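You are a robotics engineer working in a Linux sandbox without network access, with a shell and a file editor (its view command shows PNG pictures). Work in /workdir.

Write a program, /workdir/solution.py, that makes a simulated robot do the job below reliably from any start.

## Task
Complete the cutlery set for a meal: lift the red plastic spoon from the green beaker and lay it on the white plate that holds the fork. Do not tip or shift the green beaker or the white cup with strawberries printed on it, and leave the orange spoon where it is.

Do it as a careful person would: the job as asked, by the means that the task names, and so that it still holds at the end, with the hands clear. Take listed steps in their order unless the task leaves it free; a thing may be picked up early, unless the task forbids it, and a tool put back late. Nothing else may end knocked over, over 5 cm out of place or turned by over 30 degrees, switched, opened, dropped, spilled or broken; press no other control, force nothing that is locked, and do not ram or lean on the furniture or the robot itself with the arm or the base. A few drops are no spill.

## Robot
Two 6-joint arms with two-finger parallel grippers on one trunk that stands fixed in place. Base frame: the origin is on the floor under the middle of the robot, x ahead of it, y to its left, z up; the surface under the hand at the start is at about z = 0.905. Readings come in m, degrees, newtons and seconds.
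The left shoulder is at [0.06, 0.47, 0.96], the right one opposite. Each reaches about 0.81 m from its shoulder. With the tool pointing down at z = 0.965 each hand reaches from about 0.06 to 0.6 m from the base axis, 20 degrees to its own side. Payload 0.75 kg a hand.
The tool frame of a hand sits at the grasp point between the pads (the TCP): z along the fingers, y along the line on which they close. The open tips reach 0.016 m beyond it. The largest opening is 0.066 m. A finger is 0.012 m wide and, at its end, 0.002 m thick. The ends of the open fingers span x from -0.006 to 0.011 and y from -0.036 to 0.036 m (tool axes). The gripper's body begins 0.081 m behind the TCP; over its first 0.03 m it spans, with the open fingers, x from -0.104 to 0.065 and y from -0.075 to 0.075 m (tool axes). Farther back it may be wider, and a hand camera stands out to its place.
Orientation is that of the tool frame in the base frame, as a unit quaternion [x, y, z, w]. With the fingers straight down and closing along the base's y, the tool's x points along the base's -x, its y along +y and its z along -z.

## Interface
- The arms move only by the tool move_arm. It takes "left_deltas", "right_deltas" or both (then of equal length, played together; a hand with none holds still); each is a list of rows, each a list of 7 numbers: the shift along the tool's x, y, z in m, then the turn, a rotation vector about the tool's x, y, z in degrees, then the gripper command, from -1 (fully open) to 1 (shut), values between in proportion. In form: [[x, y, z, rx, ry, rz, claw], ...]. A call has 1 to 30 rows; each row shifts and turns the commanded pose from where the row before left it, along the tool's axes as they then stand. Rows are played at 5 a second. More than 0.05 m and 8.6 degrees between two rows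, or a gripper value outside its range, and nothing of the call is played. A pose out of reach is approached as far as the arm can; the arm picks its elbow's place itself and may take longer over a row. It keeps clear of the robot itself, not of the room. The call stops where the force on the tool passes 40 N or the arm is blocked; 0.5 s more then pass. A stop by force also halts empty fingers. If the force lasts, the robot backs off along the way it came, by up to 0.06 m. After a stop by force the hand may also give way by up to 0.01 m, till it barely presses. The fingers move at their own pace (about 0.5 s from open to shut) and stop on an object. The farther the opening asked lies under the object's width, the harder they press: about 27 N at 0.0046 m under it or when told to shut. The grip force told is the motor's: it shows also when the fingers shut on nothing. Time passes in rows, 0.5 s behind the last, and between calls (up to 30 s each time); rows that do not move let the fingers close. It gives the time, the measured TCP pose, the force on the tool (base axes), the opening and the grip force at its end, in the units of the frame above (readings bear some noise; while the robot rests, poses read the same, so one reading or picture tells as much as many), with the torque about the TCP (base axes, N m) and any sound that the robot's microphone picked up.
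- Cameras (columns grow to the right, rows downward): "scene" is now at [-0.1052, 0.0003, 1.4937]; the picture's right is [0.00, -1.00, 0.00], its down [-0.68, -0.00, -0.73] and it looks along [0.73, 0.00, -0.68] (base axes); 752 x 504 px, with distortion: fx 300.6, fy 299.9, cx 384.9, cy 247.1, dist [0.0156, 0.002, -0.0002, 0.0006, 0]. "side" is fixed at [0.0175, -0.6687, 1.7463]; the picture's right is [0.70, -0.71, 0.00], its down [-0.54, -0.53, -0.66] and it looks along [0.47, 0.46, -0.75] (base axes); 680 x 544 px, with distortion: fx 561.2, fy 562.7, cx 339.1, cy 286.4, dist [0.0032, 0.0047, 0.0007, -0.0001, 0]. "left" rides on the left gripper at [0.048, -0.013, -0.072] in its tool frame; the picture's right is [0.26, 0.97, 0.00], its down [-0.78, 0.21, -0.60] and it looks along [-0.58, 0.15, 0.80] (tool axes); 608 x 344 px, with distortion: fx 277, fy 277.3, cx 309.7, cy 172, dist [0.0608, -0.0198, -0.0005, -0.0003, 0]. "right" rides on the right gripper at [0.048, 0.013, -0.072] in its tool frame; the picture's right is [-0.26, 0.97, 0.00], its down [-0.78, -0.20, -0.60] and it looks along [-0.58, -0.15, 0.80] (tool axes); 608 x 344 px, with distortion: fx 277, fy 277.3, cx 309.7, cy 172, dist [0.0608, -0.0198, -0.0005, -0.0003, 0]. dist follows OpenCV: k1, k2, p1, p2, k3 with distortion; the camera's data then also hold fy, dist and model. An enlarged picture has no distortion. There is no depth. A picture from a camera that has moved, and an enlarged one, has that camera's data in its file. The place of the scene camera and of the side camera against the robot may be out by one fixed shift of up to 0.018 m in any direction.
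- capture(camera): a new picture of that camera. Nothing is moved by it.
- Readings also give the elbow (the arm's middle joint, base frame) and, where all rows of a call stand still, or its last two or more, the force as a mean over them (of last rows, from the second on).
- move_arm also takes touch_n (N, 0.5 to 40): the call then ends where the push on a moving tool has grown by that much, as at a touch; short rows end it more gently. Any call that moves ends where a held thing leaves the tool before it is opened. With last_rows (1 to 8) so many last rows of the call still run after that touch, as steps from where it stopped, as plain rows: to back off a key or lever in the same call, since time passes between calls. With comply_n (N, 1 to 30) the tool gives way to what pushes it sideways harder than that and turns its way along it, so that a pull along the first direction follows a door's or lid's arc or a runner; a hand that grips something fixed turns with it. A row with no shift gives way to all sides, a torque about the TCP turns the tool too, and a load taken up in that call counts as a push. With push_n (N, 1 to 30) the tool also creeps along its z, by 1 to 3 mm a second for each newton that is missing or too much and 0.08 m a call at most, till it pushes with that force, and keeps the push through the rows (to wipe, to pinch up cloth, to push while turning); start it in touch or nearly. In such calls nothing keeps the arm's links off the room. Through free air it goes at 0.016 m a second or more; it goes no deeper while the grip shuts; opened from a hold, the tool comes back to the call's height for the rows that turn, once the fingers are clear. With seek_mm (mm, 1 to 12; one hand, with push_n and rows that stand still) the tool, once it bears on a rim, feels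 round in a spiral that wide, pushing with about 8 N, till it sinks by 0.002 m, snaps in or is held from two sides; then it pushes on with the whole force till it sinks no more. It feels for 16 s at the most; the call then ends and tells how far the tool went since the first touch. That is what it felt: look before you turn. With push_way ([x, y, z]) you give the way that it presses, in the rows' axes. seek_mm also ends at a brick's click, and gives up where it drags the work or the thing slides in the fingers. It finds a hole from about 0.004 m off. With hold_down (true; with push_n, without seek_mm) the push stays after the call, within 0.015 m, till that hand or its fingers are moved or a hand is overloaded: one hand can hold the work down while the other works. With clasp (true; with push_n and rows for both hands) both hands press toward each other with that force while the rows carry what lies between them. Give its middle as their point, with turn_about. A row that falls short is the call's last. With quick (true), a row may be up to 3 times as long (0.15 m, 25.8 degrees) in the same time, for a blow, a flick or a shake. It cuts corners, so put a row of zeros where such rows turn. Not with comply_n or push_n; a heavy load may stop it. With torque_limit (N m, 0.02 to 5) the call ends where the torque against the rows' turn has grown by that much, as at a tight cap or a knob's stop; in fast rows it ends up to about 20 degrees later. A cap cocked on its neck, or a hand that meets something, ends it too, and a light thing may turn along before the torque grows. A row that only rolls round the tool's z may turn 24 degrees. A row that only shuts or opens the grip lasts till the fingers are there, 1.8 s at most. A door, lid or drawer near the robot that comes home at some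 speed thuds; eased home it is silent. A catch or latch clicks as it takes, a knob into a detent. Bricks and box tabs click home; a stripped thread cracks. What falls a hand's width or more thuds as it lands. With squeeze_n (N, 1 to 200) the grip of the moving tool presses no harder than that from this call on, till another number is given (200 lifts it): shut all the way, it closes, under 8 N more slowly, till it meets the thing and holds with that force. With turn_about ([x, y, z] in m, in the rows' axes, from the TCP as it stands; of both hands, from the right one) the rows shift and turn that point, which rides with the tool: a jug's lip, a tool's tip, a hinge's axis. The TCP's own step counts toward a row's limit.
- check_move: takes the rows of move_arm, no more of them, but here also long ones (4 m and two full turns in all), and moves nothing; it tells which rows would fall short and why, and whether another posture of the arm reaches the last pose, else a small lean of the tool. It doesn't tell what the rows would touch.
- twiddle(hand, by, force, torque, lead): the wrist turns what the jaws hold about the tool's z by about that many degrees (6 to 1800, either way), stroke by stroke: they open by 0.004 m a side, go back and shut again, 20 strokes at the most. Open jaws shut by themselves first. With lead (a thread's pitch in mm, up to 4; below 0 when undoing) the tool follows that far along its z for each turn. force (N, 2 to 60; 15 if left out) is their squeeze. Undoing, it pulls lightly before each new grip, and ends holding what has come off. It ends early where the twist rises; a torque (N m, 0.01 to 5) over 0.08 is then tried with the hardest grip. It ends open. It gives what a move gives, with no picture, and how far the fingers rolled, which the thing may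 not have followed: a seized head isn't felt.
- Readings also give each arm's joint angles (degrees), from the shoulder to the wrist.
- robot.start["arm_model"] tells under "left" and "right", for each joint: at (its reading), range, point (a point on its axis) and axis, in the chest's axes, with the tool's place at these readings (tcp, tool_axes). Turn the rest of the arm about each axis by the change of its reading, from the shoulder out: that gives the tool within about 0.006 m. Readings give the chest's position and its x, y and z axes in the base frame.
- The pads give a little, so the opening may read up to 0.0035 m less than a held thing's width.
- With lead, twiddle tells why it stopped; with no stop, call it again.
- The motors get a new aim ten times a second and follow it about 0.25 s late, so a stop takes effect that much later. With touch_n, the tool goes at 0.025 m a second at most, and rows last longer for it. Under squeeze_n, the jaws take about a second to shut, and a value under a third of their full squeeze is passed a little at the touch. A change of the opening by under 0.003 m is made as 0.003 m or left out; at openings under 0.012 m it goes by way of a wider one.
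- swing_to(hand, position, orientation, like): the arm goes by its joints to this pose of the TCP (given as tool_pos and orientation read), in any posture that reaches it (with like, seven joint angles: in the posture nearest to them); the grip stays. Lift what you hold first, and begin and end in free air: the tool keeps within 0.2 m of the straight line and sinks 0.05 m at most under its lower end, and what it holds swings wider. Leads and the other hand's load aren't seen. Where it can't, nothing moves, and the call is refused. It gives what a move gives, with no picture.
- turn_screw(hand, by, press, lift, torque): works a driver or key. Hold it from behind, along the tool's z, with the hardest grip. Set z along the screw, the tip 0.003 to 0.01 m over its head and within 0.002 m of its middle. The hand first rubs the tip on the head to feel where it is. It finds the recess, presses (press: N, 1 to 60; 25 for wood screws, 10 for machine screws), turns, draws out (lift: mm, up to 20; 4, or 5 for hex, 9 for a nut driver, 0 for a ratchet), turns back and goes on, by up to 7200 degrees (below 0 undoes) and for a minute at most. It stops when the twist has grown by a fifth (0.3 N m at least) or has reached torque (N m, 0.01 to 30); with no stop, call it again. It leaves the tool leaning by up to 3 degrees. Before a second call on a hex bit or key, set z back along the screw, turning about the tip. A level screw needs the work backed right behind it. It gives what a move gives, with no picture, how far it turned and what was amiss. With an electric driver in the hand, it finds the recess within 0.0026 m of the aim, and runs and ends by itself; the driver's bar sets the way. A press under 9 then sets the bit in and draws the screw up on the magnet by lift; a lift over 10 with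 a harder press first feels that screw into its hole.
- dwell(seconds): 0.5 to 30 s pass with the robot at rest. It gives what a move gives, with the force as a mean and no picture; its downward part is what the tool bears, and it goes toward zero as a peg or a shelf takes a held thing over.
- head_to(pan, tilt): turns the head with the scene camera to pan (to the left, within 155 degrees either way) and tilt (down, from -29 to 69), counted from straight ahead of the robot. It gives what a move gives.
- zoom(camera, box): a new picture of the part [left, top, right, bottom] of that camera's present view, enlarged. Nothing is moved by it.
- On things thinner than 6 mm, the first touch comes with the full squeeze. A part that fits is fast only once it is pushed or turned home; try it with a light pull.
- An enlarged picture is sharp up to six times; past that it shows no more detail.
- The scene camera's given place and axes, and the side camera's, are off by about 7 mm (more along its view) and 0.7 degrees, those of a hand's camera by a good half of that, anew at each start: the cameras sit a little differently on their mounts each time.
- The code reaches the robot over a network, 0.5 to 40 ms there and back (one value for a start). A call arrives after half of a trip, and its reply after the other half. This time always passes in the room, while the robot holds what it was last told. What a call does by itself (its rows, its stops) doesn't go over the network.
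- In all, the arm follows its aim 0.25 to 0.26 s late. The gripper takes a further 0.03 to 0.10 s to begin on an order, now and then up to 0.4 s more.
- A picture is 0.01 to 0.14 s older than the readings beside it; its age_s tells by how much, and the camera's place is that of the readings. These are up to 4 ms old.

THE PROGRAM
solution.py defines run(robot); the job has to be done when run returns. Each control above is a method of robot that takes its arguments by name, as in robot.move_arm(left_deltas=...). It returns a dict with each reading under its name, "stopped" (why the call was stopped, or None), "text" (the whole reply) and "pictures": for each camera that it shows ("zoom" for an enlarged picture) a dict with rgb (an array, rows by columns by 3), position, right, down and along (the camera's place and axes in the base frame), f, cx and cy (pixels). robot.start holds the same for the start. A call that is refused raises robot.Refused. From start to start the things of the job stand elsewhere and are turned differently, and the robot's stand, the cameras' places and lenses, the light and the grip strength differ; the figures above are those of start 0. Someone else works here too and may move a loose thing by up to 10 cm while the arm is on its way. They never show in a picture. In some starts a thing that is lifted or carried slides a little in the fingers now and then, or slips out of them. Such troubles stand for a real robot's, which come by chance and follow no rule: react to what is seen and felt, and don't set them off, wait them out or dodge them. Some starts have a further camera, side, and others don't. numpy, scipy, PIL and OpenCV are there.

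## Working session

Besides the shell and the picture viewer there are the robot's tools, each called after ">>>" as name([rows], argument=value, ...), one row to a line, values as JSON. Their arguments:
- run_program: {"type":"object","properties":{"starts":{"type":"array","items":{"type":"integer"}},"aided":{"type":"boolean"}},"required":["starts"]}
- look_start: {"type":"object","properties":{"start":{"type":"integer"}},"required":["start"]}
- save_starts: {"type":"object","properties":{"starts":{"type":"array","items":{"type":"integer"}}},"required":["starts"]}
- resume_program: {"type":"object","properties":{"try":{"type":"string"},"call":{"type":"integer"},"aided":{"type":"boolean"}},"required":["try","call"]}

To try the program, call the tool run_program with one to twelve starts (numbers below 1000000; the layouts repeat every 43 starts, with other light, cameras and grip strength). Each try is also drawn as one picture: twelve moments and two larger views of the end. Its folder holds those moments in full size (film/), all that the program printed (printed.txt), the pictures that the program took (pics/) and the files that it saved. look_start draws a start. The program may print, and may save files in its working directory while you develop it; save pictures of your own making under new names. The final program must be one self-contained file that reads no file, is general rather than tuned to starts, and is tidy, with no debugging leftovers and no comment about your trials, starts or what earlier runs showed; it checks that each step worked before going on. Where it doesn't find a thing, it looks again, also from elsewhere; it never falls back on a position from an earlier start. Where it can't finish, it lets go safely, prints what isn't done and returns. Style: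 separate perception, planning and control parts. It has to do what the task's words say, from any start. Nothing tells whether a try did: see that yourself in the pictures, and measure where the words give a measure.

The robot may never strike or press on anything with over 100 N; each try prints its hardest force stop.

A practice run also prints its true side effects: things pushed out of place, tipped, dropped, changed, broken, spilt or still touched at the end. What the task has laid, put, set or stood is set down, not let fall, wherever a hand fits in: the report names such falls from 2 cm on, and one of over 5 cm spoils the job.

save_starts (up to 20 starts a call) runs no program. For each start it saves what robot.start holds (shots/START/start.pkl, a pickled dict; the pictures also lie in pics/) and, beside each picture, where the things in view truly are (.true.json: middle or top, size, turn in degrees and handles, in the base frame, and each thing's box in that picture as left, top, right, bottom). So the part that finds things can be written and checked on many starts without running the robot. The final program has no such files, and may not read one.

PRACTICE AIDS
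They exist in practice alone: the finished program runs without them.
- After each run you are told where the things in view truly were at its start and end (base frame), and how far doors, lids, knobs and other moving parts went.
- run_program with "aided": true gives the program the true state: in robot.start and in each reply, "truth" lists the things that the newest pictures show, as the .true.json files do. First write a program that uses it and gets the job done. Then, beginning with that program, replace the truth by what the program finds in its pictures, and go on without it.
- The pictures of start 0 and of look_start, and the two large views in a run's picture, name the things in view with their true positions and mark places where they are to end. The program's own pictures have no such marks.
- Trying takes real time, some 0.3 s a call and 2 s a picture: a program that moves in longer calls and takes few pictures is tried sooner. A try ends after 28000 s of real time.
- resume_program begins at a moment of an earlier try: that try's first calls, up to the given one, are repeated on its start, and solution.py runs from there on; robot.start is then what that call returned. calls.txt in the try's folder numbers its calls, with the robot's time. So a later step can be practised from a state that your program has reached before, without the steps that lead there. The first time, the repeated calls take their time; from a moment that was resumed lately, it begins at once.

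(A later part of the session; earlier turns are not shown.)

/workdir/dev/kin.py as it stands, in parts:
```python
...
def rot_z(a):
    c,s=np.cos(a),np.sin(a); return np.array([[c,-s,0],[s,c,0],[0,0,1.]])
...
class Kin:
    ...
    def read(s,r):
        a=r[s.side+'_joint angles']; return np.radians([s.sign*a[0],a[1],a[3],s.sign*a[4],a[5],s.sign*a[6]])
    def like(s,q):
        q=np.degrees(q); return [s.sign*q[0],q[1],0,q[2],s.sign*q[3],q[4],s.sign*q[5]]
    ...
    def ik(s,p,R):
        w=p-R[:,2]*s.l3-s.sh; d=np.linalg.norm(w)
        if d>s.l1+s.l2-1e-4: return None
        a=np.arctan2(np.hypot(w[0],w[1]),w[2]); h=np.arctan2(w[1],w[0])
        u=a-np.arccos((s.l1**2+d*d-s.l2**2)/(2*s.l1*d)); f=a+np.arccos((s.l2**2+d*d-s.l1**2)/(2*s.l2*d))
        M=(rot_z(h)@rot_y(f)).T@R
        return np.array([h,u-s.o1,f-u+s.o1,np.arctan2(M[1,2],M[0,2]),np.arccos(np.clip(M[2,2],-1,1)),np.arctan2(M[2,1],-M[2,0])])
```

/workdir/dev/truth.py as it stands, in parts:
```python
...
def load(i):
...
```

>>> run_program(starts=[7,0])

```text
start 7: the program ran to its end; ended at 103 s after 38 calls; force stops 4, the hardest at 40 N; side effects: none; picture: runs/006_start7/film.png
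truly, at the start (base frame, m): baby spoon middle [0.429, 0.003, 0.993], turned -82.0 degrees; dinner plate middle [0.56, 0.2, 0.914], turned 90.0 degrees; green beaker middle [0.466, 0.008, 0.948], turned -82.0 degrees; strawberry print pot middle [0.537, -0.244, 0.955], turned -55.0 degrees; used green bowl middle [0.29, -0.81, 0.936], turned 130.0 degrees; fork middle [0.524, 0.248, 0.919], turned 89.0 degrees; batter jug middle [0.756, -0.6, 0.965], turned -100.0 degrees; used side plate middle [0.04, -0.85, 0.914], turned 130.0 degrees; measuring jug middle [0.742, -0.82, 0.975], turned 150.0 degrees; baby spoon middle [0.514, -0.26, 0.977], turned -55.0 degrees
truly, at the end (base frame, m): baby spoon middle [0.429, 0.003, 0.993], turned -82.0 degrees; dinner plate middle [0.56, 0.2, 0.914], turned 90.0 degrees; green beaker middle [0.466, 0.008, 0.948], turned -82.0 degrees; strawberry print pot middle [0.537, -0.244, 0.955], turned -55.0 degrees; lettuce heart middle [0.77, 0.0, 0.932], turned 90.0 degrees; strawberry middle [0.729, -0.088, 0.919], turned 90.0 degrees; lettuce heart middle [0.8, 0.09, 0.932], turned 115.0 degrees; strawberry middle [0.774, -0.085, 0.919], turned 90.0 degrees; fork middle [0.524, 0.248, 0.919], turned 89.0 degrees; green sponge middle [0.732, 0.223, 0.92]; strawberry middle [0.819, -0.082, 0.919], turned 90.0 degrees; baby spoon middle [0.514, -0.26, 0.977], turned -55.0 degrees; orange half middle [0.82, -0.18, 0.937], turned 90.0 degrees; orange half middle [0.76, -0.26, 0.937], turned 90.0 degrees; probe thermometer middle [0.726, 0.3, 0.913], turned -174.0 degrees; thermometer power button middle [0.717, 0.386, 0.924], slid to -0.0 (shut 0.0, open 0.003)
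truly, parts that move: thermometer power button slides from 0 (shut) to 3 (open) mm: -0 at the start, -0 to -0 on the way, -0 at the end
go 28 t6.3 elbow 66 c-m [-0.5 -0.6] F 12 
out 0.575 6 t1.7 elbow 49 c-m [-0.2 -1.3] F 32 
 down 6 t1.7 elbow 48 c-m [-0.8 -0.4] F 28 
 up 6 t1.7 elbow 48 c-m [-2.9 -0.2] F 20 
 in 6 t1.7 elbow 65 c-m [-2.7  0.3] F 27 
out 0.588 6 t1.8 elbow 40 c-m [-0.1 -1.2] F 35 
 down 6 t1.7 elbow 40 c-m [-0.4 -0.8] F 32 
 up 6 t1.7 elbow 40 c-m [-2.7 -0.7] F 24 
 in 6 t1.7 elbow 65 c-m [-2.6 -0. ] F 28 
out 0.596 6 t1.7 elbow 34 c-m [-0.  -1.6] F 37 
 down 6 t1.7 elbow 33 c-m [-0.3 -1.1] F 35 
 up 6 t1.8 elbow 32 c-m [-3.2 -0.5] F 11 
 in 6 t1.7 elbow 65 c-m [-2.7 -0. ] F 28 
out 0.602 6 t1.7 elbow 25 c-m [-0.4 -1. ] F 34 
 down 6 t1.7 elbow 24 c-m [-0.4 -0. ] F 10 
 up 6 t1.8 elbow 24 c-m [-3.5  0.4] F 11 
 in 6 t1.7 elbow 65 c-m [-2.7  0.3] F 27 
home 28 t6.1 elbow 65 c-m [-1.6  0. ] F 13 
go 28 t6.1 elbow 66 c-m [-0.4 -0.5] F 18 
out 0.575 16 t3.7 elbow 48 c-m [-0.4 -0.5] F 32 
 down 16 t3.7 elbow 48 c-m [-0.3 -0.2] F 9 
 up 16 t3.8 elbow 48 c-m [-3.4 -0.2] F 11 
 in 16 t3.7 elbow 65 c-m [-2.8  0.2] F 29 
out 0.588 16 t3.7 elbow 40 c-m [-0.3 -0.9] F 37 
 down 16 t3.7 elbow 40 c-m [-0.6 -0.4] F 33 
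 up 16 t3.7 elbow 39 c-m [-3.6 -0. ] F 10 
 in 16 t1.2 elbow 40 c-m [-18.5  25.4] F 29 stopped in row 4 (left hand): the force on the tool passed i
out 0.596 16 t3.7 elbow 30 c-m [-0.2  1.8] F 38 
 down 16 t3.8 elbow 30 c-m [-0.2  1.5] F 9 
 up 16 t3.7 elbow 31 c-m [-2.4  1.2] F 20 
 in 16 t1.2 elbow 32 c-m [-21.5  33.6] F 34 stopped in row 4 (left hand): the force on the tool passed i
out 0.602 16 t3.7 elbow 24 c-m [0.3 0.1] F 33 
 down 16 t3.7 elbow 24 c-m [0.4 0.2] F 19 
 up 16 t3.7 elbow 24 c-m [-2.1 -0.2] F 16 
 in 16 t1.4 elbow 29 c-m [-22.9  36.5] F 35 stopped in row 5 (left hand): the force on the tool passed i
home 28 t1.7 elbow 31 c-m [-50.1  34.1] F 20 stopped in row 6 (left hand): the force on the tool passed i

start 0: the program ran to its end; ended at 112 s after 38 calls; force stops 1, the hardest at 40 N; side effects: none; picture: runs/006_start0/film.png
truly, at the start (base frame, m): baby spoon middle [0.542, -0.078, 0.993], turned 100.0 degrees; dinner plate middle [0.61, 0.2, 0.914], turned 90.0 degrees; green beaker middle [0.506, -0.084, 0.948], turned 100.0 degrees; strawberry print pot middle [0.587, -0.281, 0.955], turned -137.0 degrees; used green bowl middle [0.34, -0.81, 0.936], turned 130.0 degrees; fork middle [0.574, 0.248, 0.919], turned 89.0 degrees; dishwasher power button middle [0.212, -0.69, 0.771], slid to -0.0 (shut 0.0, open 0.002)
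truly, at the end (base frame, m): baby spoon middle [0.542, -0.078, 0.993], turned 100.0 degrees; dinner plate middle [0.61, 0.2, 0.914], turned 90.0 degrees; green beaker middle [0.506, -0.084, 0.948], turned 100.0 degrees; strawberry print pot middle [0.587, -0.281, 0.955], turned -137.0 degrees; baby spoon middle [0.568, -0.26, 0.977], turned -137.0 degrees; used green bowl middle [0.34, -0.81, 0.936], turned 130.0 degrees; fork middle [0.574, 0.248, 0.919], turned 89.0 degrees
truly, parts that move: dishwasher power button slides from 0 (shut) to 2 (open) mm: -0 at the start, -0 to -0 on the way, -0 at the end; thermometer power button slides from 0 (shut) to 3 (open) mm: -0 at the start, -0 to -0 on the way, -0 at the end
go 28 t6.1 elbow 66 c-m [-0.3 -0.3] F 6 
out 0.575 6 t1.7 elbow 49 c-m [-0.5 -0.8] F 31 
 down 6 t1.7 elbow 49 c-m [-0.3 -0.6] F 14 
 up 6 t1.7 elbow 49 c-m [-2.7 -0.6] F 15 
 in 6 t1.7 elbow 65 c-m [-2.9  0.4] F 27 
out 0.588 6 t1.7 elbow 40 c-m [-0.3 -1.1] F 35 
 down 6 t1.7 elbow 40 c-m [-0.2 -0.7] F 6 
 up 6 t1.7 elbow 40 c-m [-2.7 -0.7] F 15 
 in 6 t1.7 elbow 65 c-m [-2.7  0.1] F 28 
out 0.596 6 t1.7 elbow 33 c-m [-0.3 -1. ] F 38 
 down 6 t1.7 elbow 32 c-m [-1.   0.3] F 23 
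 up 6 t1.7 elbow 32 c-m [-2.9 -0.5] F 21 
 in 6 t1.7 elbow 65 c-m [-2.5 -0.2] F 28 
out 0.602 6 t1.7 elbow 25 c-m [-0.6 -0.7] F 34 
 down 6 t1.7 elbow 25 c-m [ 0.1 -1.1] F 9 
 up 6 t1.8 elbow 25 c-m [-2.9 -0.8] F 20 
 in 6 t1.7 elbow 65 c-m [-2.8  0.2] F 28 
home 28 t6.1 elbow 65 c-m [-1.3 -0.3] F 14 
go 28 t6.1 elbow 66 c-m [-0.4 -0.6] F 23 
out 0.575 16 t3.7 elbow 48 c-m [-0.8  0.1] F 33 
 down 16 t3.7 elbow 48 c-m [-0.5 -0.1] F 12 
 up 16 t3.7 elbow 48 c-m [-3.  -0.2] F 15 
 in 16 t3.7 elbow 65 c-m [-2.7 -0. ] F 28 
out 0.588 16 t3.7 elbow 40 c-m [-0.2 -1.1] F 37 
 down 16 t3.7 elbow 39 c-m [-1.   0.2] F 35 
 up 16 t3.7 elbow 39 c-m [-3.  -0.2] F 21 
 in 16 t3.7 elbow 65 c-m [-2.8  0.2] F 29 
out 0.596 16 t3.7 elbow 33 c-m [-0.3 -1.2] F 38 
 down 16 t3.7 elbow 32 c-m [-0.9  0.1] F 25 
 up 16 t3.7 elbow 32 c-m [-3.1 -0.4] F 8 
 in 16 t1.1 elbow 32 c-m [-21.9  32.7] F 37 stopped in row 4 (left hand): the force on the tool passed i
out 0.602 16 t3.7 elbow 24 c-m [-0.1  0.3] F 35 
 down 16 t3.7 elbow 22 c-m [-1.   2.4] F 21 
 up 16 t3.8 elbow 24 c-m [-2.4  0.6] F 35 
 in 16 t3.7 elbow 65 c-m [-1.7 -0. ] F 28 
home 28 t6.0 elbow 66 c-m [ 0.  -1.5] F 19
```

```bash
cd /workdir; cat > dev/plan1.py <<'E'
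import sys,itertools; sys.path.insert(0,'dev')
from kin import *; from truth import *
np.set_printoptions(suppress=True,precision=0,linewidth=200)
def ikv(k,P,R):
    w=P-R[:,:,2]*k.l3-k.sh; d=np.linalg.norm(w,axis=1); ok=d<k.l1+k.l2-1e-4; d=np.minimum(d,k.l1+k.l2-1e-4)
    a=np.arctan2(np.hypot(w[:,0],w[:,1]),w[:,2]); h=np.arctan2(w[:,1],w[:,0])
    u=a-np.arccos((k.l1**2+d*d-k.l2**2)/(2*k.l1*d)); f=a+np.arccos((k.l2**2+d*d-k.l1**2)/(2*k.l2*d))
    M=Rot.from_euler('ZY',np.c_[h,f]).as_matrix().transpose(0,2,1)@R
    return np.degrees(np.c_[h,u-k.o1,f-u+k.o1,np.arctan2(M[:,1,2],M[:,0,2]),np.arccos(np.clip(M[:,2,2],-1,1)),np.arctan2(M[:,2,1],-M[:,2,0])]),ok
def grid(x,y,z,st=.015): return np.array(list(itertools.product(*[np.linspace(a,b,int(abs(b-a)/st)+2) for a,b in(x,y,z)])))
def grip(o,sg):
    F=[]
    for z in np.arange(.016,-.082,-.008):
        x0=np.interp(-z,[-.016,.05,.081],[-.004,-.032,-.018]); x1=np.interp(-z,[-.016,.05,.081],[.008,.022,.014]); t=np.interp(-z,[-.016,.05,.081],[.002,.026,.026])
        F+=[(x,s*(o/2+y),z) for x in(x0,(x0+x1)/2,x1) for y in(0,t) for s in(1,-1)]
    return np.vstack([F,grid((-.03,.03),(-.075,.075),(-.081,-.111),.03),grid((.036,.065),(0,.028*sg),(-.064,-.095),.03),grid((-.11,-.06),(-.022,.022),(-.09,-.135),.03),grid((-.03,.03),(-.03,.03),(-.14,-.24),.04)])
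def cyl(X,c,r,top):
    a=np.hypot(X[...,0]-c[0],X[...,1]-c[1])-r; b=X[...,2]-top
    return (np.hypot(np.maximum(a,0),np.maximum(b,0))+np.minimum(np.maximum(a,b),0)).min(-1)
G=np.array(list(itertools.product([.012,.02,.03,.04,.05,.06],range(-90,91,10),range(-70,81,10),(1,-1))))
for i in range(43):
    s,T=load(i); c=np.array(T['red']['centre']); S=rot_z(np.radians(T['red']['yaw']-90)); bk=T['green beaker']['centre']; pot=T['strawberry print pot']['centre']
    rho,al=np.radians(G[:,1]),np.radians(G[:,2]); n=np.c_[0*rho,np.sin(rho),np.cos(rho)]; y=np.c_[0*rho,np.cos(rho),-np.sin(rho)]*G[:,3:]
    z=-(np.cos(al)[:,None]*n+np.sin(al)[:,None]*[1,0,0]); R=S@np.stack([np.cross(y,z),y,z],2); P=c+G[:,:1]*S[:,0]-R@np.array([.002,0,.005])
    out=f"{i:2d} "
    for h in('left','right'):
        k=Kin(h); q,ok=ikv(k,P,R); ok&=(q[:,2]>28)&(q[:,4]>15)&(q[:,4]<115)&(abs(q[:,3])<150)&(abs(q[:,5])<168)&(q[:,1]<66)
        I=np.flatnonzero(ok); pts=grip(.036,k.sign); cb=cp=cz=np.full(len(I),1.)
        for back in(0,.03,.06):
            X=(R[I]@(pts-[0,0,back]).T).transpose(0,2,1)+P[I,None]
            cb=np.minimum(cb,cyl(X,bk,.035,.99)); cp=np.minimum(cp,cyl(X,pot,.06,1.05)); cz=np.minimum(cz,X[...,2].min(1)-.905)
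        good=(cb>.008)&(cp>.02)&(cz>.04)
        cost=(np.abs(G[I,1])/30)**1+(np.maximum(50-q[I,2],0)/12)**2+(G[I,2]/70)**2+np.maximum(.02-cb,0)*60+np.maximum(.04-cp,0)*40+1e3*~good
        if len(I) and cost.min()<1e3:
            j=cost.argmin(); out+=f"| {h[0]} c{cost[j]:.1f} s{G[I[j],0]*1000:.0f} rho{G[I[j],1]:4.0f} al{G[I[j],2]:4.0f} el{q[I[j],2]:3.0f} w{q[I[j],4]:3.0f} cb{cb[j]*1000:3.0f} cp{cp[j]*1000:4.0f} n{good.sum():4d}"
        else: out+=f"| {h[0]} none"+' '*50
    print(out)
E
time python3 dev/plan1.py
```

```text
 0 | l c2.5 s40 rho  70 al -20 el 49 w 19 cb 19 cp 131 n  34| r c0.6 s30 rho   0 al -40 el 51 w 57 cb 15 cp  77 n  71
 1 | l none                                                  | r c1.3 s60 rho -40 al   0 el 50 w 53 cb 47 cp  46 n 108
 2 | l c0.0 s60 rho   0 al  10 el 49 w 88 cb 56 cp 142 n 714| r c1.1 s30 rho  20 al -30 el 47 w 57 cb 17 cp  85 n 111
 3 | l c1.0 s30 rho  30 al -10 el 52 w 60 cb 23 cp 265 n 270| r c1.2 s30 rho -10 al -40 el 45 w 53 cb 14 cp 196 n  69
 4 | l c1.4 s60 rho -40 al  10 el 47 w 50 cb 54 cp  67 n 217| r c0.1 s60 rho   0 al  20 el 50 w 75 cb 54 cp  39 n 299
 5 | l none                                                  | r c5.2 s60 rho -70 al -20 el 32 w 43 cb 19 cp  26 n   2
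 6 | l c2.6 s50 rho -70 al -20 el 45 w 19 cb 22 cp 139 n  27| r c1.2 s50 rho -30 al  30 el 50 w 48 cb 42 cp  52 n 120
 7 | l c0.2 s60 rho   0 al  30 el 50 w 84 cb 53 cp 181 n 622| r c0.1 s40 rho   0 al  20 el 50 w 81 cb 35 cp 161 n 632
 8 | l none                                                  | r none                                                  
 9 | l c2.0 s30 rho -60 al   0 el 51 w 24 cb 24 cp 122 n 108| r c0.0 s60 rho   0 al   0 el 52 w 94 cb 51 cp  79 n 654
10 | l c1.2 s60 rho -30 al  30 el 52 w 47 cb 52 cp  56 n 175| r none                                                  
11 | l c4.3 s60 rho  70 al  20 el 33 w 22 cb 53 cp 268 n   2| r c2.8 s30 rho  70 al -20 el 46 w 29 cb 16 cp 183 n  17
12 | l c1.9 s60 rho -50 al  10 el 44 w 39 cb 51 cp  44 n 130| r c0.7 s60 rho -10 al  40 el 69 w 44 cb 52 cp  40 n 195
13 | l c2.9 s60 rho -70 al   0 el 41 w 15 cb 47 cp 143 n  31| r c0.2 s40 rho   0 al  30 el 54 w 61 cb 34 cp  80 n 347
14 | l none                                                  | r none                                                  
15 | l c1.4 s30 rho -40 al -10 el 47 w 50 cb 23 cp  92 n 152| r c0.1 s60 rho   0 al   0 el 49 w 95 cb 50 cp  38 n 365
16 | l c0.5 s50 rho   0 al  50 el 54 w 39 cb 42 cp 228 n 203| r c1.0 s60 rho  30 al   0 el 48 w 64 cb 54 cp 158 n 371
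17 | l c2.1 s30 rho -60 al -10 el 47 w 28 cb 21 cp  90 n  60| r c0.0 s40 rho   0 al   0 el 51 w 95 cb 36 cp  41 n 367
18 | l c2.0 s30 rho  60 al -10 el 49 w 24 cb 21 cp 192 n  75| r none                                                  
19 | l none                                                  | r none                                                  
20 | l none                                                  | r none                                                  
21 | l none                                                  | r c2.9 s30 rho -70 al -10 el 51 w 43 cb 14 cp  36 n  11
22 | l c2.5 s30 rho -50 al -30 el 46 w 44 cb 11 cp  47 n  12| r c1.5 s30 rho -40 al -10 el 47 w 66 cb 22 cp  39 n  97
23 | l none                                                  | r c4.0 s30 rho -70 al -10 el 42 w 62 cb 14 cp  20 n   1
24 | l none                                                  | r none                                                  
25 | l none                                                  | r c0.1 s60 rho   0 al  20 el 66 w 76 cb 55 cp  40 n 649
26 | l c1.3 s50 rho -40 al   0 el 50 w 50 cb 44 cp 177 n 223| r c0.2 s30 rho   0 al  30 el 51 w 62 cb 24 cp 142 n 433
27 | l c0.5 s60 rho   0 al  50 el 53 w 61 cb 52 cp 316 n 356| r c2.0 s30 rho  50 al -20 el 47 w 38 cb 17 cp 202 n  56
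28 | l c0.1 s60 rho   0 al  20 el 51 w 80 cb 54 cp 118 n 590| r c0.2 s60 rho   0 al  30 el 51 w 87 cb 53 cp 126 n 505
29 | l c1.7 s30 rho  50 al   0 el 57 w 34 cb 25 cp  54 n 202| r c1.3 s20 rho  10 al -30 el 43 w 66 cb 12 cp  41 n  23
30 | l c1.0 s60 rho  20 al  30 el 46 w 71 cb 53 cp 282 n 415| r c0.5 s50 rho   0 al -40 el 47 w 53 cb 19 cp 155 n  79
31 | l none                                                  | r none                                                  
32 | l c2.1 s60 rho -50 al  40 el 46 w 28 cb 51 cp  88 n  73| r c0.0 s60 rho   0 al   0 el 66 w 89 cb 55 cp  45 n 593
33 | l none                                                  | r c0.7 s30 rho -20 al  10 el 52 w 70 cb 24 cp  44 n 354
34 | l none                                                  | r c2.1 s30 rho -60 al -10 el 46 w 27 cb 22 cp  52 n  39
35 | l c0.1 s60 rho   0 al  20 el 50 w 74 cb 54 cp 298 n 491| r c0.2 s30 rho   0 al -30 el 50 w 83 cb 20 cp 182 n 434
36 | l none                                                  | r c0.9 s60 rho -20 al  20 el 45 w 77 cb 54 cp  39 n 138
37 | l c0.3 s40 rho   0 al  40 el 52 w 59 cb 33 cp 139 n 411| r c1.1 s40 rho  30 al -20 el 51 w 55 cb 28 cp  79 n 189
38 | l none                                                  | r c5.8 s40 rho -40 al -40 el 29 w 45 cb 12 cp  22 n   1
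39 | l c0.1 s40 rho   0 al  20 el 52 w 79 cb 35 cp 270 n 650| r c0.4 s60 rho   0 al  40 el 48 w 87 cb 52 cp 302 n 604
40 | l c1.2 s60 rho  30 al  30 el 50 w 52 cb 52 cp 208 n 284| r c1.9 s60 rho  50 al -30 el 50 w 36 cb 19 cp  78 n  53
41 | l none                                                  | r c2.5 s30 rho -30 al -40 el 52 w 65 cb 10 cp  25 n   6
42 | l c2.9 s30 rho  60 al -30 el 46 w 28 cb 11 cp  91 n  16| r c1.0 s20 rho   0 al -40 el 45 w 70 cb 11 cp  46 n  22
real	0m3.046s
user	0m2.938s
sys	0m0.206s
```

```bash
cd /workdir; python3 - <<'E'
s=open('dev/plan1.py').read()
s=s.replace("cyl(X,pot,.06,1.05)","np.minimum(cyl(X,pot,.049,1.005),rod(X,T))")
s=s.replace("G=np.array(","""def rod(X,T):
    pot=np.array(T['strawberry print pot']['centre']); a=np.radians(T['strawberry print pot']['yaw']-90); u=np.array([np.cos(a)*.407,np.sin(a)*.407,.914]); c=pot+[.028*np.cos(a),.028*np.sin(a),.022]
    if 'orange' in T: assert np.linalg.norm(c-T['orange']['centre'])<.004,(c,T['orange']['centre'])
    t=np.clip((X-c)@u,-.07,.07); return (np.linalg.norm(X-c-t[...,None]*u,axis=-1)-.006).min(-1)
G=np.array(""").replace("range(-90,91,10),range(-70,81,10)","range(-90,91,6),range(-72,81,6)").replace("(q[:,2]>28)","(q[:,2]>24)").replace("(q[:,4]>15)","(q[:,4]>10)").replace("cp>.02","cp>.015").replace("cb>.008","cb>.006")
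open('dev/plan1.py','w').write(s)
E
time python3 dev/plan1.py
```

```text
 0 | l c2.4 s40 rho  66 al -24 el 48 w 18 cb 18 cp 142 n 119| r c0.6 s50 rho   0 al -42 el 48 w 56 cb 17 cp  80 n 285
 1 | l none                                                  | r c1.3 s30 rho -36 al  18 el 47 w 52 cb 23 cp  42 n 408
 2 | l c0.0 s60 rho   0 al  12 el 52 w 86 cb 56 cp 147 n2205| r c1.0 s30 rho  12 al -36 el 47 w 57 cb 16 cp  77 n 405
 3 | l c0.9 s40 rho  24 al -24 el 48 w 63 cb 27 cp 267 n 858| r c1.1 s20 rho   0 al -42 el 45 w 57 cb 10 cp 226 n 255
 4 | l c1.4 s60 rho -42 al   6 el 50 w 47 cb 55 cp  78 n 711| r c0.1 s60 rho   0 al  18 el 48 w 77 cb 54 cp  69 n1238
 5 | l none                                                  | r c2.9 s30 rho -36 al -42 el 44 w 37 cb  7 cp  32 n  99
 6 | l c2.5 s30 rho -66 al -18 el 46 w 23 cb 18 cp 156 n  90| r c0.9 s60 rho -12 al  42 el 46 w 57 cb 52 cp  42 n 573
 7 | l c0.2 s60 rho   0 al  30 el 50 w 84 cb 53 cp 205 n1971| r c0.1 s50 rho   0 al  18 el 51 w 83 cb 45 cp 190 n2082
 8 | l c3.3 s20 rho -54 al   0 el 53 w 32 cb 11 cp  16 n  37| r none                                                  
 9 | l c2.0 s30 rho -60 al   0 el 51 w 24 cb 24 cp 133 n 336| r c0.0 s60 rho   0 al   0 el 52 w 94 cb 51 cp 113 n2121
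10 | l c0.7 s60 rho  -6 al  48 el 48 w 54 cb 52 cp  40 n 768| r c4.1 s60 rho  12 al  72 el 35 w 60 cb 52 cp  16 n   7
11 | l c4.1 s60 rho  66 al  36 el 35 w 19 cb 51 cp 292 n  10| r c2.8 s30 rho  66 al -24 el 46 w 25 cb 14 cp 186 n  50
12 | l c1.8 s60 rho -54 al   0 el 50 w 33 cb 49 cp  54 n 426| r c0.7 s60 rho   0 al  54 el 85 w 18 cb 51 cp  38 n 710
13 | l c2.7 s40 rho -72 al   0 el 44 w 11 cb 33 cp 153 n 103| r c0.1 s60 rho   0 al  24 el 52 w 68 cb 54 cp  95 n1188
14 | l none                                                  | r c2.1 s60 rho -30 al -12 el 44 w 62 cb 41 cp  19 n  93
15 | l c1.4 s30 rho -42 al  -6 el 49 w 48 cb 24 cp 104 n 551| r c0.0 s60 rho   0 al   0 el 49 w 95 cb 50 cp  73 n1448
16 | l c0.5 s50 rho   0 al  48 el 51 w 42 cb 42 cp 239 n 706| r c1.0 s60 rho  30 al   6 el 51 w 61 cb 55 cp 183 n1148
17 | l c2.1 s30 rho -60 al -12 el 48 w 26 cb 20 cp 101 n 212| r c0.0 s40 rho   0 al   0 el 51 w 95 cb 36 cp  70 n1694
18 | l c2.0 s30 rho  60 al  -6 el 48 w 25 cb 23 cp 208 n 265| r c6.1 s20 rho -12 al -42 el 24 w 59 cb  7 cp  91 n   1
19 | l none                                                  | r none                                                  
20 | l none                                                  | r none                                                  
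21 | l none                                                  | r c2.0 s30 rho -54 al   6 el 48 w 37 cb 22 cp  36 n 195
22 | l c2.5 s30 rho -42 al -36 el 49 w 38 cb  7 cp  57 n  64| r c1.0 s30 rho -30 al  12 el 51 w 59 cb 24 cp  45 n 658
23 | l none                                                  | r c2.2 s30 rho -48 al   6 el 43 w 54 cb 22 cp  34 n 173
24 | l none                                                  | r none                                                  
25 | l none                                                  | r c0.0 s60 rho   0 al   6 el 52 w 90 cb 56 cp  61 n2389
26 | l c1.4 s30 rho -42 al   0 el 53 w 47 cb 25 cp 178 n 752| r c0.1 s60 rho   0 al  24 el 54 w 68 cb 54 cp 181 n1356
27 | l c0.5 s60 rho   0 al  48 el 51 w 63 cb 52 cp 327 n1133| r c2.0 s50 rho  54 al -24 el 49 w 31 cb 19 cp 181 n 204
28 | l c0.1 s60 rho   0 al  18 el 48 w 82 cb 55 cp 141 n1880| r c0.2 s60 rho   0 al  30 el 51 w 87 cb 53 cp 144 n1917
29 | l c1.6 s30 rho  48 al   0 el 54 w 38 cb 25 cp  65 n 624| r c0.4 s40 rho   0 al -36 el 46 w 57 cb 22 cp  51 n 154
30 | l c0.9 s60 rho  24 al  18 el 50 w 66 cb 54 cp 287 n1292| r c0.4 s30 rho   0 al -36 el 48 w 58 cb 18 cp 159 n 292
31 | l none                                                  | r none                                                  
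32 | l c2.1 s60 rho -54 al  30 el 47 w 27 cb 52 cp  99 n 235| r c0.0 s30 rho   0 al   0 el 58 w 92 cb 27 cp  67 n2340
33 | l none                                                  | r c0.6 s30 rho -18 al  12 el 51 w 72 cb 24 cp  43 n1303
34 | l none                                                  | r c2.1 s30 rho -60 al -12 el 47 w 25 cb 21 cp  57 n 209
35 | l c0.1 s50 rho   0 al  24 el 53 w 69 cb 44 cp 303 n1514| r c0.2 s30 rho   0 al -30 el 50 w 83 cb 20 cp 187 n1365
36 | l none                                                  | r c0.1 s60 rho   0 al  24 el 54 w 68 cb 54 cp  48 n 766
37 | l c0.3 s60 rho   0 al  36 el 54 w 62 cb 53 cp 170 n1271| r c1.0 s30 rho  24 al -24 el 47 w 61 cb 19 cp  80 n 653
38 | l none                                                  | r c2.8 s40 rho -48 al -36 el 42 w 33 cb 15 cp  38 n  67
39 | l c0.1 s50 rho   0 al  18 el 53 w 80 cb 45 cp 296 n2068| r c0.3 s60 rho   6 al  24 el 49 w 84 cb 54 cp 298 n1897
40 | l c1.2 s60 rho  30 al  30 el 50 w 52 cb 52 cp 219 n 845| r c1.8 s30 rho  36 al -30 el 49 w 45 cb 13 cp 119 n 197
41 | l none                                                  | r c1.7 s40 rho -30 al -18 el 52 w 59 cb 21 cp  24 n 226
42 | l c2.8 s40 rho  60 al -36 el 47 w 21 cb 12 cp 104 n  68| r c0.7 s40 rho -12 al -36 el 49 w 60 cb 21 cp  53 n 324
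real	0m11.596s
user	0m11.202s
sys	0m0.587s
```

```bash
cd /workdir; cat > dev/ex4.py <<'E'
import pickle,itertools
def run(robot):
    D={'start':robot.start}
    for s in ('left','right'):
        k=Kin(s); R=np.diag([-1.,1,-1]); p=np.array([.27,k.sh[1],1.14]); q=k.ik(p,R)
        D['park_'+s]=r=robot.swing_to(hand=s,position=list(p),orientation=[0,1,0,0],like=k.like(q))
    D['head']=robot.head_to(pan=0,tilt=42)
    for s in ('left','right','scene'): D[s]=robot.capture(camera=s)
    p=D['scene']['pictures']['scene']
    def uv(X):
        d=np.atleast_2d(X)-p['position']; return np.c_[p['cx']+p['f']*(d@p['right'])/(d@p['along']), p['cy']+p['f']*(d@p['down'])/(d@p['along'])]
    U=uv(np.array(list(itertools.product((.4,.82),(-.46,.42),(.905,1.)))))
    D['wide']=r=robot.zoom(camera='scene',box=[int(v) for v in np.r_[U.min(0),U.max(0)]])
    pickle.dump(D,open('log.pkl','wb'))
E
cat dev/kin.py dev/ex4.py > solution.py; python3 -c "
import sys; sys.path.insert(0,'dev')
from kin import *
k=Kin('right'); print(np.degrees(k.ik(np.array([.27,-.47,1.14]),np.diag([-1.,1,-1]))))"
```

```text
[  0.         -26.00040525  99.76422056   0.         106.23618468
   0.        ]
```

>>> run_program(starts=[1,2,5,8,14,19,20,21,24,31,38,41])

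```text
start 1: the program ran to its end; ended at 5 s after 7 calls; force stops 0; side effects: none; picture: runs/007_start1/film.png
truly, at the start (base frame, m): baby spoon middle [0.642, -0.112, 0.993], turned 9.0 degrees; dinner plate middle [0.61, 0.15, 0.914], turned 90.0 degrees; green beaker middle [0.636, -0.076, 0.948], turned 9.0 degrees; strawberry print pot middle [0.613, -0.348, 0.955], turned -159.0 degrees; fork middle [0.574, 0.198, 0.919], turned 89.0 degrees; baby spoon middle [0.603, -0.321, 0.977], turned -159.0 degrees
truly, at the end (base frame, m): baby spoon middle [0.642, -0.112, 0.993], turned 9.0 degrees; dinner plate middle [0.61, 0.15, 0.914], turned 90.0 degrees; green beaker middle [0.636, -0.076, 0.948], turned 9.0 degrees; strawberry print pot middle [0.613, -0.348, 0.955], turned -159.0 degrees; baby spoon middle [0.603, -0.321, 0.977], turned -159.0 degrees; used green bowl middle [0.34, -0.86, 0.936], turned 130.0 degrees

start 2: the program ran to its end; ended at 5 s after 7 calls; force stops 0; side effects: none; picture: runs/007_start2/film.png
truly, at the start (base frame, m): baby spoon middle [0.45, 0.029, 0.993], turned 178.0 degrees; dinner plate middle [0.56, 0.2, 0.914], turned 90.0 degrees; green beaker middle [0.449, -0.008, 0.948], turned 178.0 degrees; strawberry print pot middle [0.524, -0.157, 0.955], turned 176.0 degrees; baby spoon middle [0.526, -0.129, 0.977], turned 176.0 degrees; fork middle [0.524, 0.248, 0.919], turned 89.0 degrees
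truly, at the end (base frame, m): baby spoon middle [0.45, 0.029, 0.993], turned 178.0 degrees; dinner plate middle [0.56, 0.2, 0.914], turned 90.0 degrees; green beaker middle [0.449, -0.008, 0.948], turned 178.0 degrees; strawberry print pot middle [0.524, -0.157, 0.955], turned 176.0 degrees; fork middle [0.524, 0.248, 0.919], turned 89.0 degrees; used green bowl middle [0.29, -0.81, 0.936], turned 130.0 degrees; dishwasher power button middle [0.162, -0.69, 0.771], slid to -0.0 (shut 0.0, open 0.002); dishwasher program dial middle [0.102, -0.681, 0.777], turned to 0.0 degrees (shut 0.0, open 240.0)
truly, parts that move: dishwasher power button slides from 0 (shut) to 2 (open) mm: -0 at the start, -0 to -0 on the way, -0 at the end; dishwasher program dial turns from 0 (shut) to 240 (open) degrees: 0 at the start, 0 to 0 on the way, 0 at the end

start 5: the program ran to its end; ended at 5 s after 7 calls; force stops 0; side effects: none; picture: runs/007_start5/film.png
truly, at the start (base frame, m): baby spoon middle [0.615, -0.045, 0.993], turned 86.0 degrees; dinner plate middle [0.56, 0.15, 0.914], turned 90.0 degrees; green beaker middle [0.578, -0.043, 0.948], turned 86.0 degrees; strawberry print pot middle [0.474, -0.217, 0.955], turned -42.0 degrees; baby spoon middle [0.455, -0.238, 0.977], turned -42.0 degrees; fork middle [0.524, 0.198, 0.919], turned 89.0 degrees
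truly, at the end (base frame, m): baby spoon middle [0.615, -0.045, 0.993], turned 86.0 degrees; dinner plate middle [0.56, 0.15, 0.914], turned 90.0 degrees; green beaker middle [0.578, -0.043, 0.948], turned 86.0 degrees; strawberry print pot middle [0.474, -0.217, 0.955], turned -42.0 degrees; baby spoon middle [0.455, -0.238, 0.977], turned -42.0 degrees; fork middle [0.524, 0.198, 0.919], turned 89.0 degrees; used green bowl middle [0.29, -0.86, 0.936], turned 130.0 degrees

start 8: the program ran to its end; ended at 5 s after 7 calls; force stops 0; side effects: none; picture: runs/007_start8/film.png
truly, at the start (base frame, m): baby spoon middle [0.583, -0.012, 0.993], turned -53.0 degrees; dinner plate middle [0.61, 0.25, 0.914], turned 90.0 degrees; green beaker middle [0.613, 0.01, 0.948], turned -53.0 degrees; strawberry print pot middle [0.549, -0.109, 0.955], turned 175.0 degrees; baby spoon middle [0.551, -0.081, 0.977], turned 175.0 degrees; fork middle [0.574, 0.298, 0.919], turned 89.0 degrees
truly, at the end (base frame, m): baby spoon middle [0.583, -0.012, 0.993], turned -53.0 degrees; dinner plate middle [0.61, 0.25, 0.914], turned 90.0 degrees; green beaker middle [0.613, 0.01, 0.948], turned -53.0 degrees; strawberry print pot middle [0.549, -0.109, 0.955], turned 175.0 degrees; used green bowl middle [0.34, -0.76, 0.936], turned 130.0 degrees; fork middle [0.574, 0.298, 0.919], turned 89.0 degrees; dishwasher power button middle [0.212, -0.64, 0.771], slid to -0.0 (shut 0.0, open 0.002)
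truly, parts that move: dishwasher power button slides from 0 (shut) to 2 (open) mm: -0 at the start, -0 to -0 on the way, -0 at the end

start 14: the program ran to its end; ended at 5 s after 7 calls; force stops 0; side effects: none; picture: runs/007_start14/film.png
truly, at the start (base frame, m): baby spoon middle [0.549, -0.067, 0.993], turned 55.0 degrees; dinner plate middle [0.56, 0.15, 0.914], turned 90.0 degrees; green beaker middle [0.519, -0.046, 0.948], turned 55.0 degrees; strawberry print pot middle [0.48, -0.212, 0.955], turned -162.0 degrees; baby spoon middle [0.471, -0.185, 0.977], turned -162.0 degrees; fork middle [0.524, 0.198, 0.919], turned 89.0 degrees
truly, at the end (base frame, m): baby spoon middle [0.549, -0.067, 0.993], turned 55.0 degrees; dinner plate middle [0.56, 0.15, 0.914], turned 90.0 degrees; green beaker middle [0.519, -0.046, 0.948], turned 55.0 degrees; strawberry print pot middle [0.48, -0.212, 0.955], turned -162.0 degrees; baby spoon middle [0.471, -0.185, 0.977], turned -162.0 degrees; fork middle [0.524, 0.198, 0.919], turned 89.0 degrees; used green bowl middle [0.29, -0.86, 0.936], turned 130.0 degrees

start 19: the program ran to its end; ended at 5 s after 7 calls; force stops 0; side effects: none; picture: runs/007_start19/film.png
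truly, at the start (base frame, m): baby spoon middle [0.655, -0.098, 0.993], turned 75.0 degrees; dinner plate middle [0.61, 0.15, 0.914], turned 90.0 degrees; green beaker middle [0.619, -0.088, 0.948], turned 75.0 degrees; strawberry print pot middle [0.654, -0.22, 0.955], turned -138.0 degrees; fork middle [0.574, 0.198, 0.919], turned 89.0 degrees; baby spoon middle [0.635, -0.199, 0.977], turned -138.0 degrees
truly, at the end (base frame, m): baby spoon middle [0.655, -0.098, 0.993], turned 75.0 degrees; dinner plate middle [0.61, 0.15, 0.914], turned 90.0 degrees; green beaker middle [0.619, -0.088, 0.948], turned 75.0 degrees; strawberry print pot middle [0.654, -0.22, 0.955], turned -138.0 degrees; used green bowl middle [0.34, -0.86, 0.936], turned 130.0 degrees

start 20: the program ran to its end; ended at 5 s after 7 calls; force stops 0; side effects: none; picture: runs/007_start20/film.png
truly, at the start (base frame, m): baby spoon middle [0.726, -0.131, 0.993], turned 116.0 degrees; dinner plate middle [0.61, 0.05, 0.914], turned 90.0 degrees; green beaker middle [0.693, -0.148, 0.948], turned 116.0 degrees; strawberry print pot middle [0.653, -0.36, 0.955], turned -55.0 degrees; fork middle [0.574, 0.098, 0.919], turned 89.0 degrees
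truly, at the end (base frame, m): baby spoon middle [0.726, -0.131, 0.993], turned 116.0 degrees; dinner plate middle [0.61, 0.05, 0.914], turned 90.0 degrees; green beaker middle [0.693, -0.148, 0.948], turned 116.0 degrees; strawberry print pot middle [0.653, -0.36, 0.955], turned -55.0 degrees; baby spoon middle [0.63, -0.376, 0.977], turned -55.0 degrees

start 21: the program ran to its end; ended at 5 s after 7 calls; force stops 0; side effects: none; picture: runs/007_start21/film.png
truly, at the start (base frame, m): baby spoon middle [0.702, -0.136, 0.993], turned 3.0 degrees; dinner plate middle [0.61, 0.15, 0.914], turned 90.0 degrees; green beaker middle [0.7, -0.099, 0.948], turned 3.0 degrees; strawberry print pot middle [0.573, -0.31, 0.955], turned -49.0 degrees; fork middle [0.574, 0.198, 0.919], turned 89.0 degrees; baby spoon middle [0.552, -0.329, 0.977], turned -49.0 degrees
truly, at the end (base frame, m): baby spoon middle [0.702, -0.136, 0.993], turned 3.0 degrees; dinner plate middle [0.61, 0.15, 0.914], turned 90.0 degrees; green beaker middle [0.7, -0.099, 0.948], turned 3.0 degrees; strawberry print pot middle [0.573, -0.31, 0.955], turned -49.0 degrees; baby spoon middle [0.552, -0.329, 0.977], turned -49.0 degrees; used green bowl middle [0.34, -0.86, 0.936], turned 130.0 degrees

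start 24: the program ran to its end; ended at 5 s after 7 calls; force stops 0; side effects: none; picture: runs/007_start24/film.png
truly, at the start (base frame, m): baby spoon middle [0.655, -0.064, 0.993], turned 147.0 degrees; dinner plate middle [0.56, 0.15, 0.914], turned 90.0 degrees; green beaker middle [0.635, -0.095, 0.948], turned 147.0 degrees; strawberry print pot middle [0.506, -0.343, 0.955], turned -138.0 degrees; fork middle [0.524, 0.198, 0.919], turned 89.0 degrees; baby spoon middle [0.487, -0.322, 0.977], turned -138.0 degrees
truly, at the end (base frame, m): baby spoon middle [0.655, -0.064, 0.993], turned 147.0 degrees; dinner plate middle [0.56, 0.15, 0.914], turned 90.0 degrees; green beaker middle [0.635, -0.095, 0.948], turned 147.0 degrees; strawberry print pot middle [0.506, -0.343, 0.955], turned -138.0 degrees; baby spoon middle [0.487, -0.322, 0.977], turned -138.0 degrees; fork middle [0.524, 0.198, 0.919], turned 89.0 degrees; used green bowl middle [0.29, -0.86, 0.936], turned 130.0 degrees

start 31: the program ran to its end; ended at 5 s after 7 calls; force stops 0; side effects: none; picture: runs/007_start31/film.png
truly, at the start (base frame, m): baby spoon middle [0.645, -0.051, 0.993], turned 107.0 degrees; dinner plate middle [0.56, 0.15, 0.914], turned 90.0 degrees; green beaker middle [0.61, -0.062, 0.948], turned 107.0 degrees; strawberry print pot middle [0.474, -0.332, 0.955], turned -179.0 degrees; used green bowl middle [0.29, -0.86, 0.936], turned 130.0 degrees; fork middle [0.524, 0.198, 0.919], turned 89.0 degrees; baby spoon middle [0.474, -0.304, 0.977], turned -179.0 degrees; batter jug middle [0.757, -0.65, 0.965], turned -100.0 degrees
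truly, at the end (base frame, m): baby spoon middle [0.645, -0.051, 0.993], turned 107.0 degrees; dinner plate middle [0.56, 0.15, 0.914], turned 90.0 degrees; green beaker middle [0.61, -0.062, 0.948], turned 107.0 degrees; strawberry print pot middle [0.474, -0.332, 0.955], turned -179.0 degrees; baby spoon middle [0.474, -0.304, 0.977], turned -179.0 degrees; fork middle [0.524, 0.198, 0.919], turned 89.0 degrees; used green bowl middle [0.29, -0.86, 0.936], turned 130.0 degrees

start 38: the program ran to its end; ended at 5 s after 7 calls; force stops 0; side effects: none; picture: runs/007_start38/film.png
truly, at the start (base frame, m): baby spoon middle [0.664, -0.091, 0.993], turned 68.0 degrees; dinner plate middle [0.61, 0.15, 0.914], turned 90.0 degrees; green beaker middle [0.63, -0.077, 0.948], turned 68.0 degrees; strawberry print pot middle [0.557, -0.296, 0.955], turned -88.0 degrees; baby spoon middle [0.529, -0.297, 0.977], turned -88.0 degrees; fork middle [0.574, 0.198, 0.919], turned 89.0 degrees
truly, at the end (base frame, m): baby spoon middle [0.664, -0.091, 0.993], turned 68.0 degrees; dinner plate middle [0.61, 0.15, 0.914], turned 90.0 degrees; green beaker middle [0.63, -0.077, 0.948], turned 68.0 degrees; strawberry print pot middle [0.557, -0.296, 0.955], turned -88.0 degrees; baby spoon middle [0.529, -0.297, 0.977], turned -88.0 degrees; used green bowl middle [0.34, -0.86, 0.936], turned 130.0 degrees

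start 41: the program ran to its end; ended at 5 s after 7 calls; force stops 0; side effects: none; picture: runs/007_start41/film.png
truly, at the start (base frame, m): baby spoon middle [0.587, -0.124, 0.993], turned 43.0 degrees; dinner plate middle [0.61, 0.2, 0.914], turned 90.0 degrees; green beaker middle [0.562, -0.097, 0.948], turned 43.0 degrees; strawberry print pot middle [0.582, -0.266, 0.955], turned 105.0 degrees; used green bowl middle [0.34, -0.81, 0.936], turned 130.0 degrees; used side plate middle [0.09, -0.85, 0.914], turned 130.0 degrees; dishwasher power button middle [0.212, -0.69, 0.771], slid to -0.0 (shut 0.0, open 0.002); dishwasher program dial middle [0.152, -0.681, 0.777], turned to 0.0 degrees (shut 0.0, open 240.0); fork middle [0.574, 0.248, 0.919], turned 89.0 degrees; blender middle [0.27, -1.04, 0.98], turned -180.0 degrees
truly, at the end (base frame, m): baby spoon middle [0.587, -0.124, 0.993], turned 43.0 degrees; dinner plate middle [0.61, 0.2, 0.914], turned 90.0 degrees; green beaker middle [0.562, -0.097, 0.948], turned 43.0 degrees; strawberry print pot middle [0.582, -0.266, 0.955], turned 105.0 degrees; used green bowl middle [0.34, -0.81, 0.936], turned 130.0 degrees; fork middle [0.574, 0.248, 0.919], turned 89.0 degrees; baby spoon middle [0.609, -0.259, 0.977], turned 105.0 degrees; dishwasher power button middle [0.212, -0.69, 0.771], slid to -0.0 (shut 0.0, open 0.002); dishwasher program dial middle [0.152, -0.681, 0.777], turned to 0.0 degrees (shut 0.0, open 240.0)
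truly, parts that move: dishwasher power button slides from 0 (shut) to 2 (open) mm: -0 at the start, -0 to -0 on the way, -0 at the end; dishwasher program dial turns from 0 (shut) to 240 (open) degrees: 0 at the start, 0 to 0 on the way, 0 at the end
```

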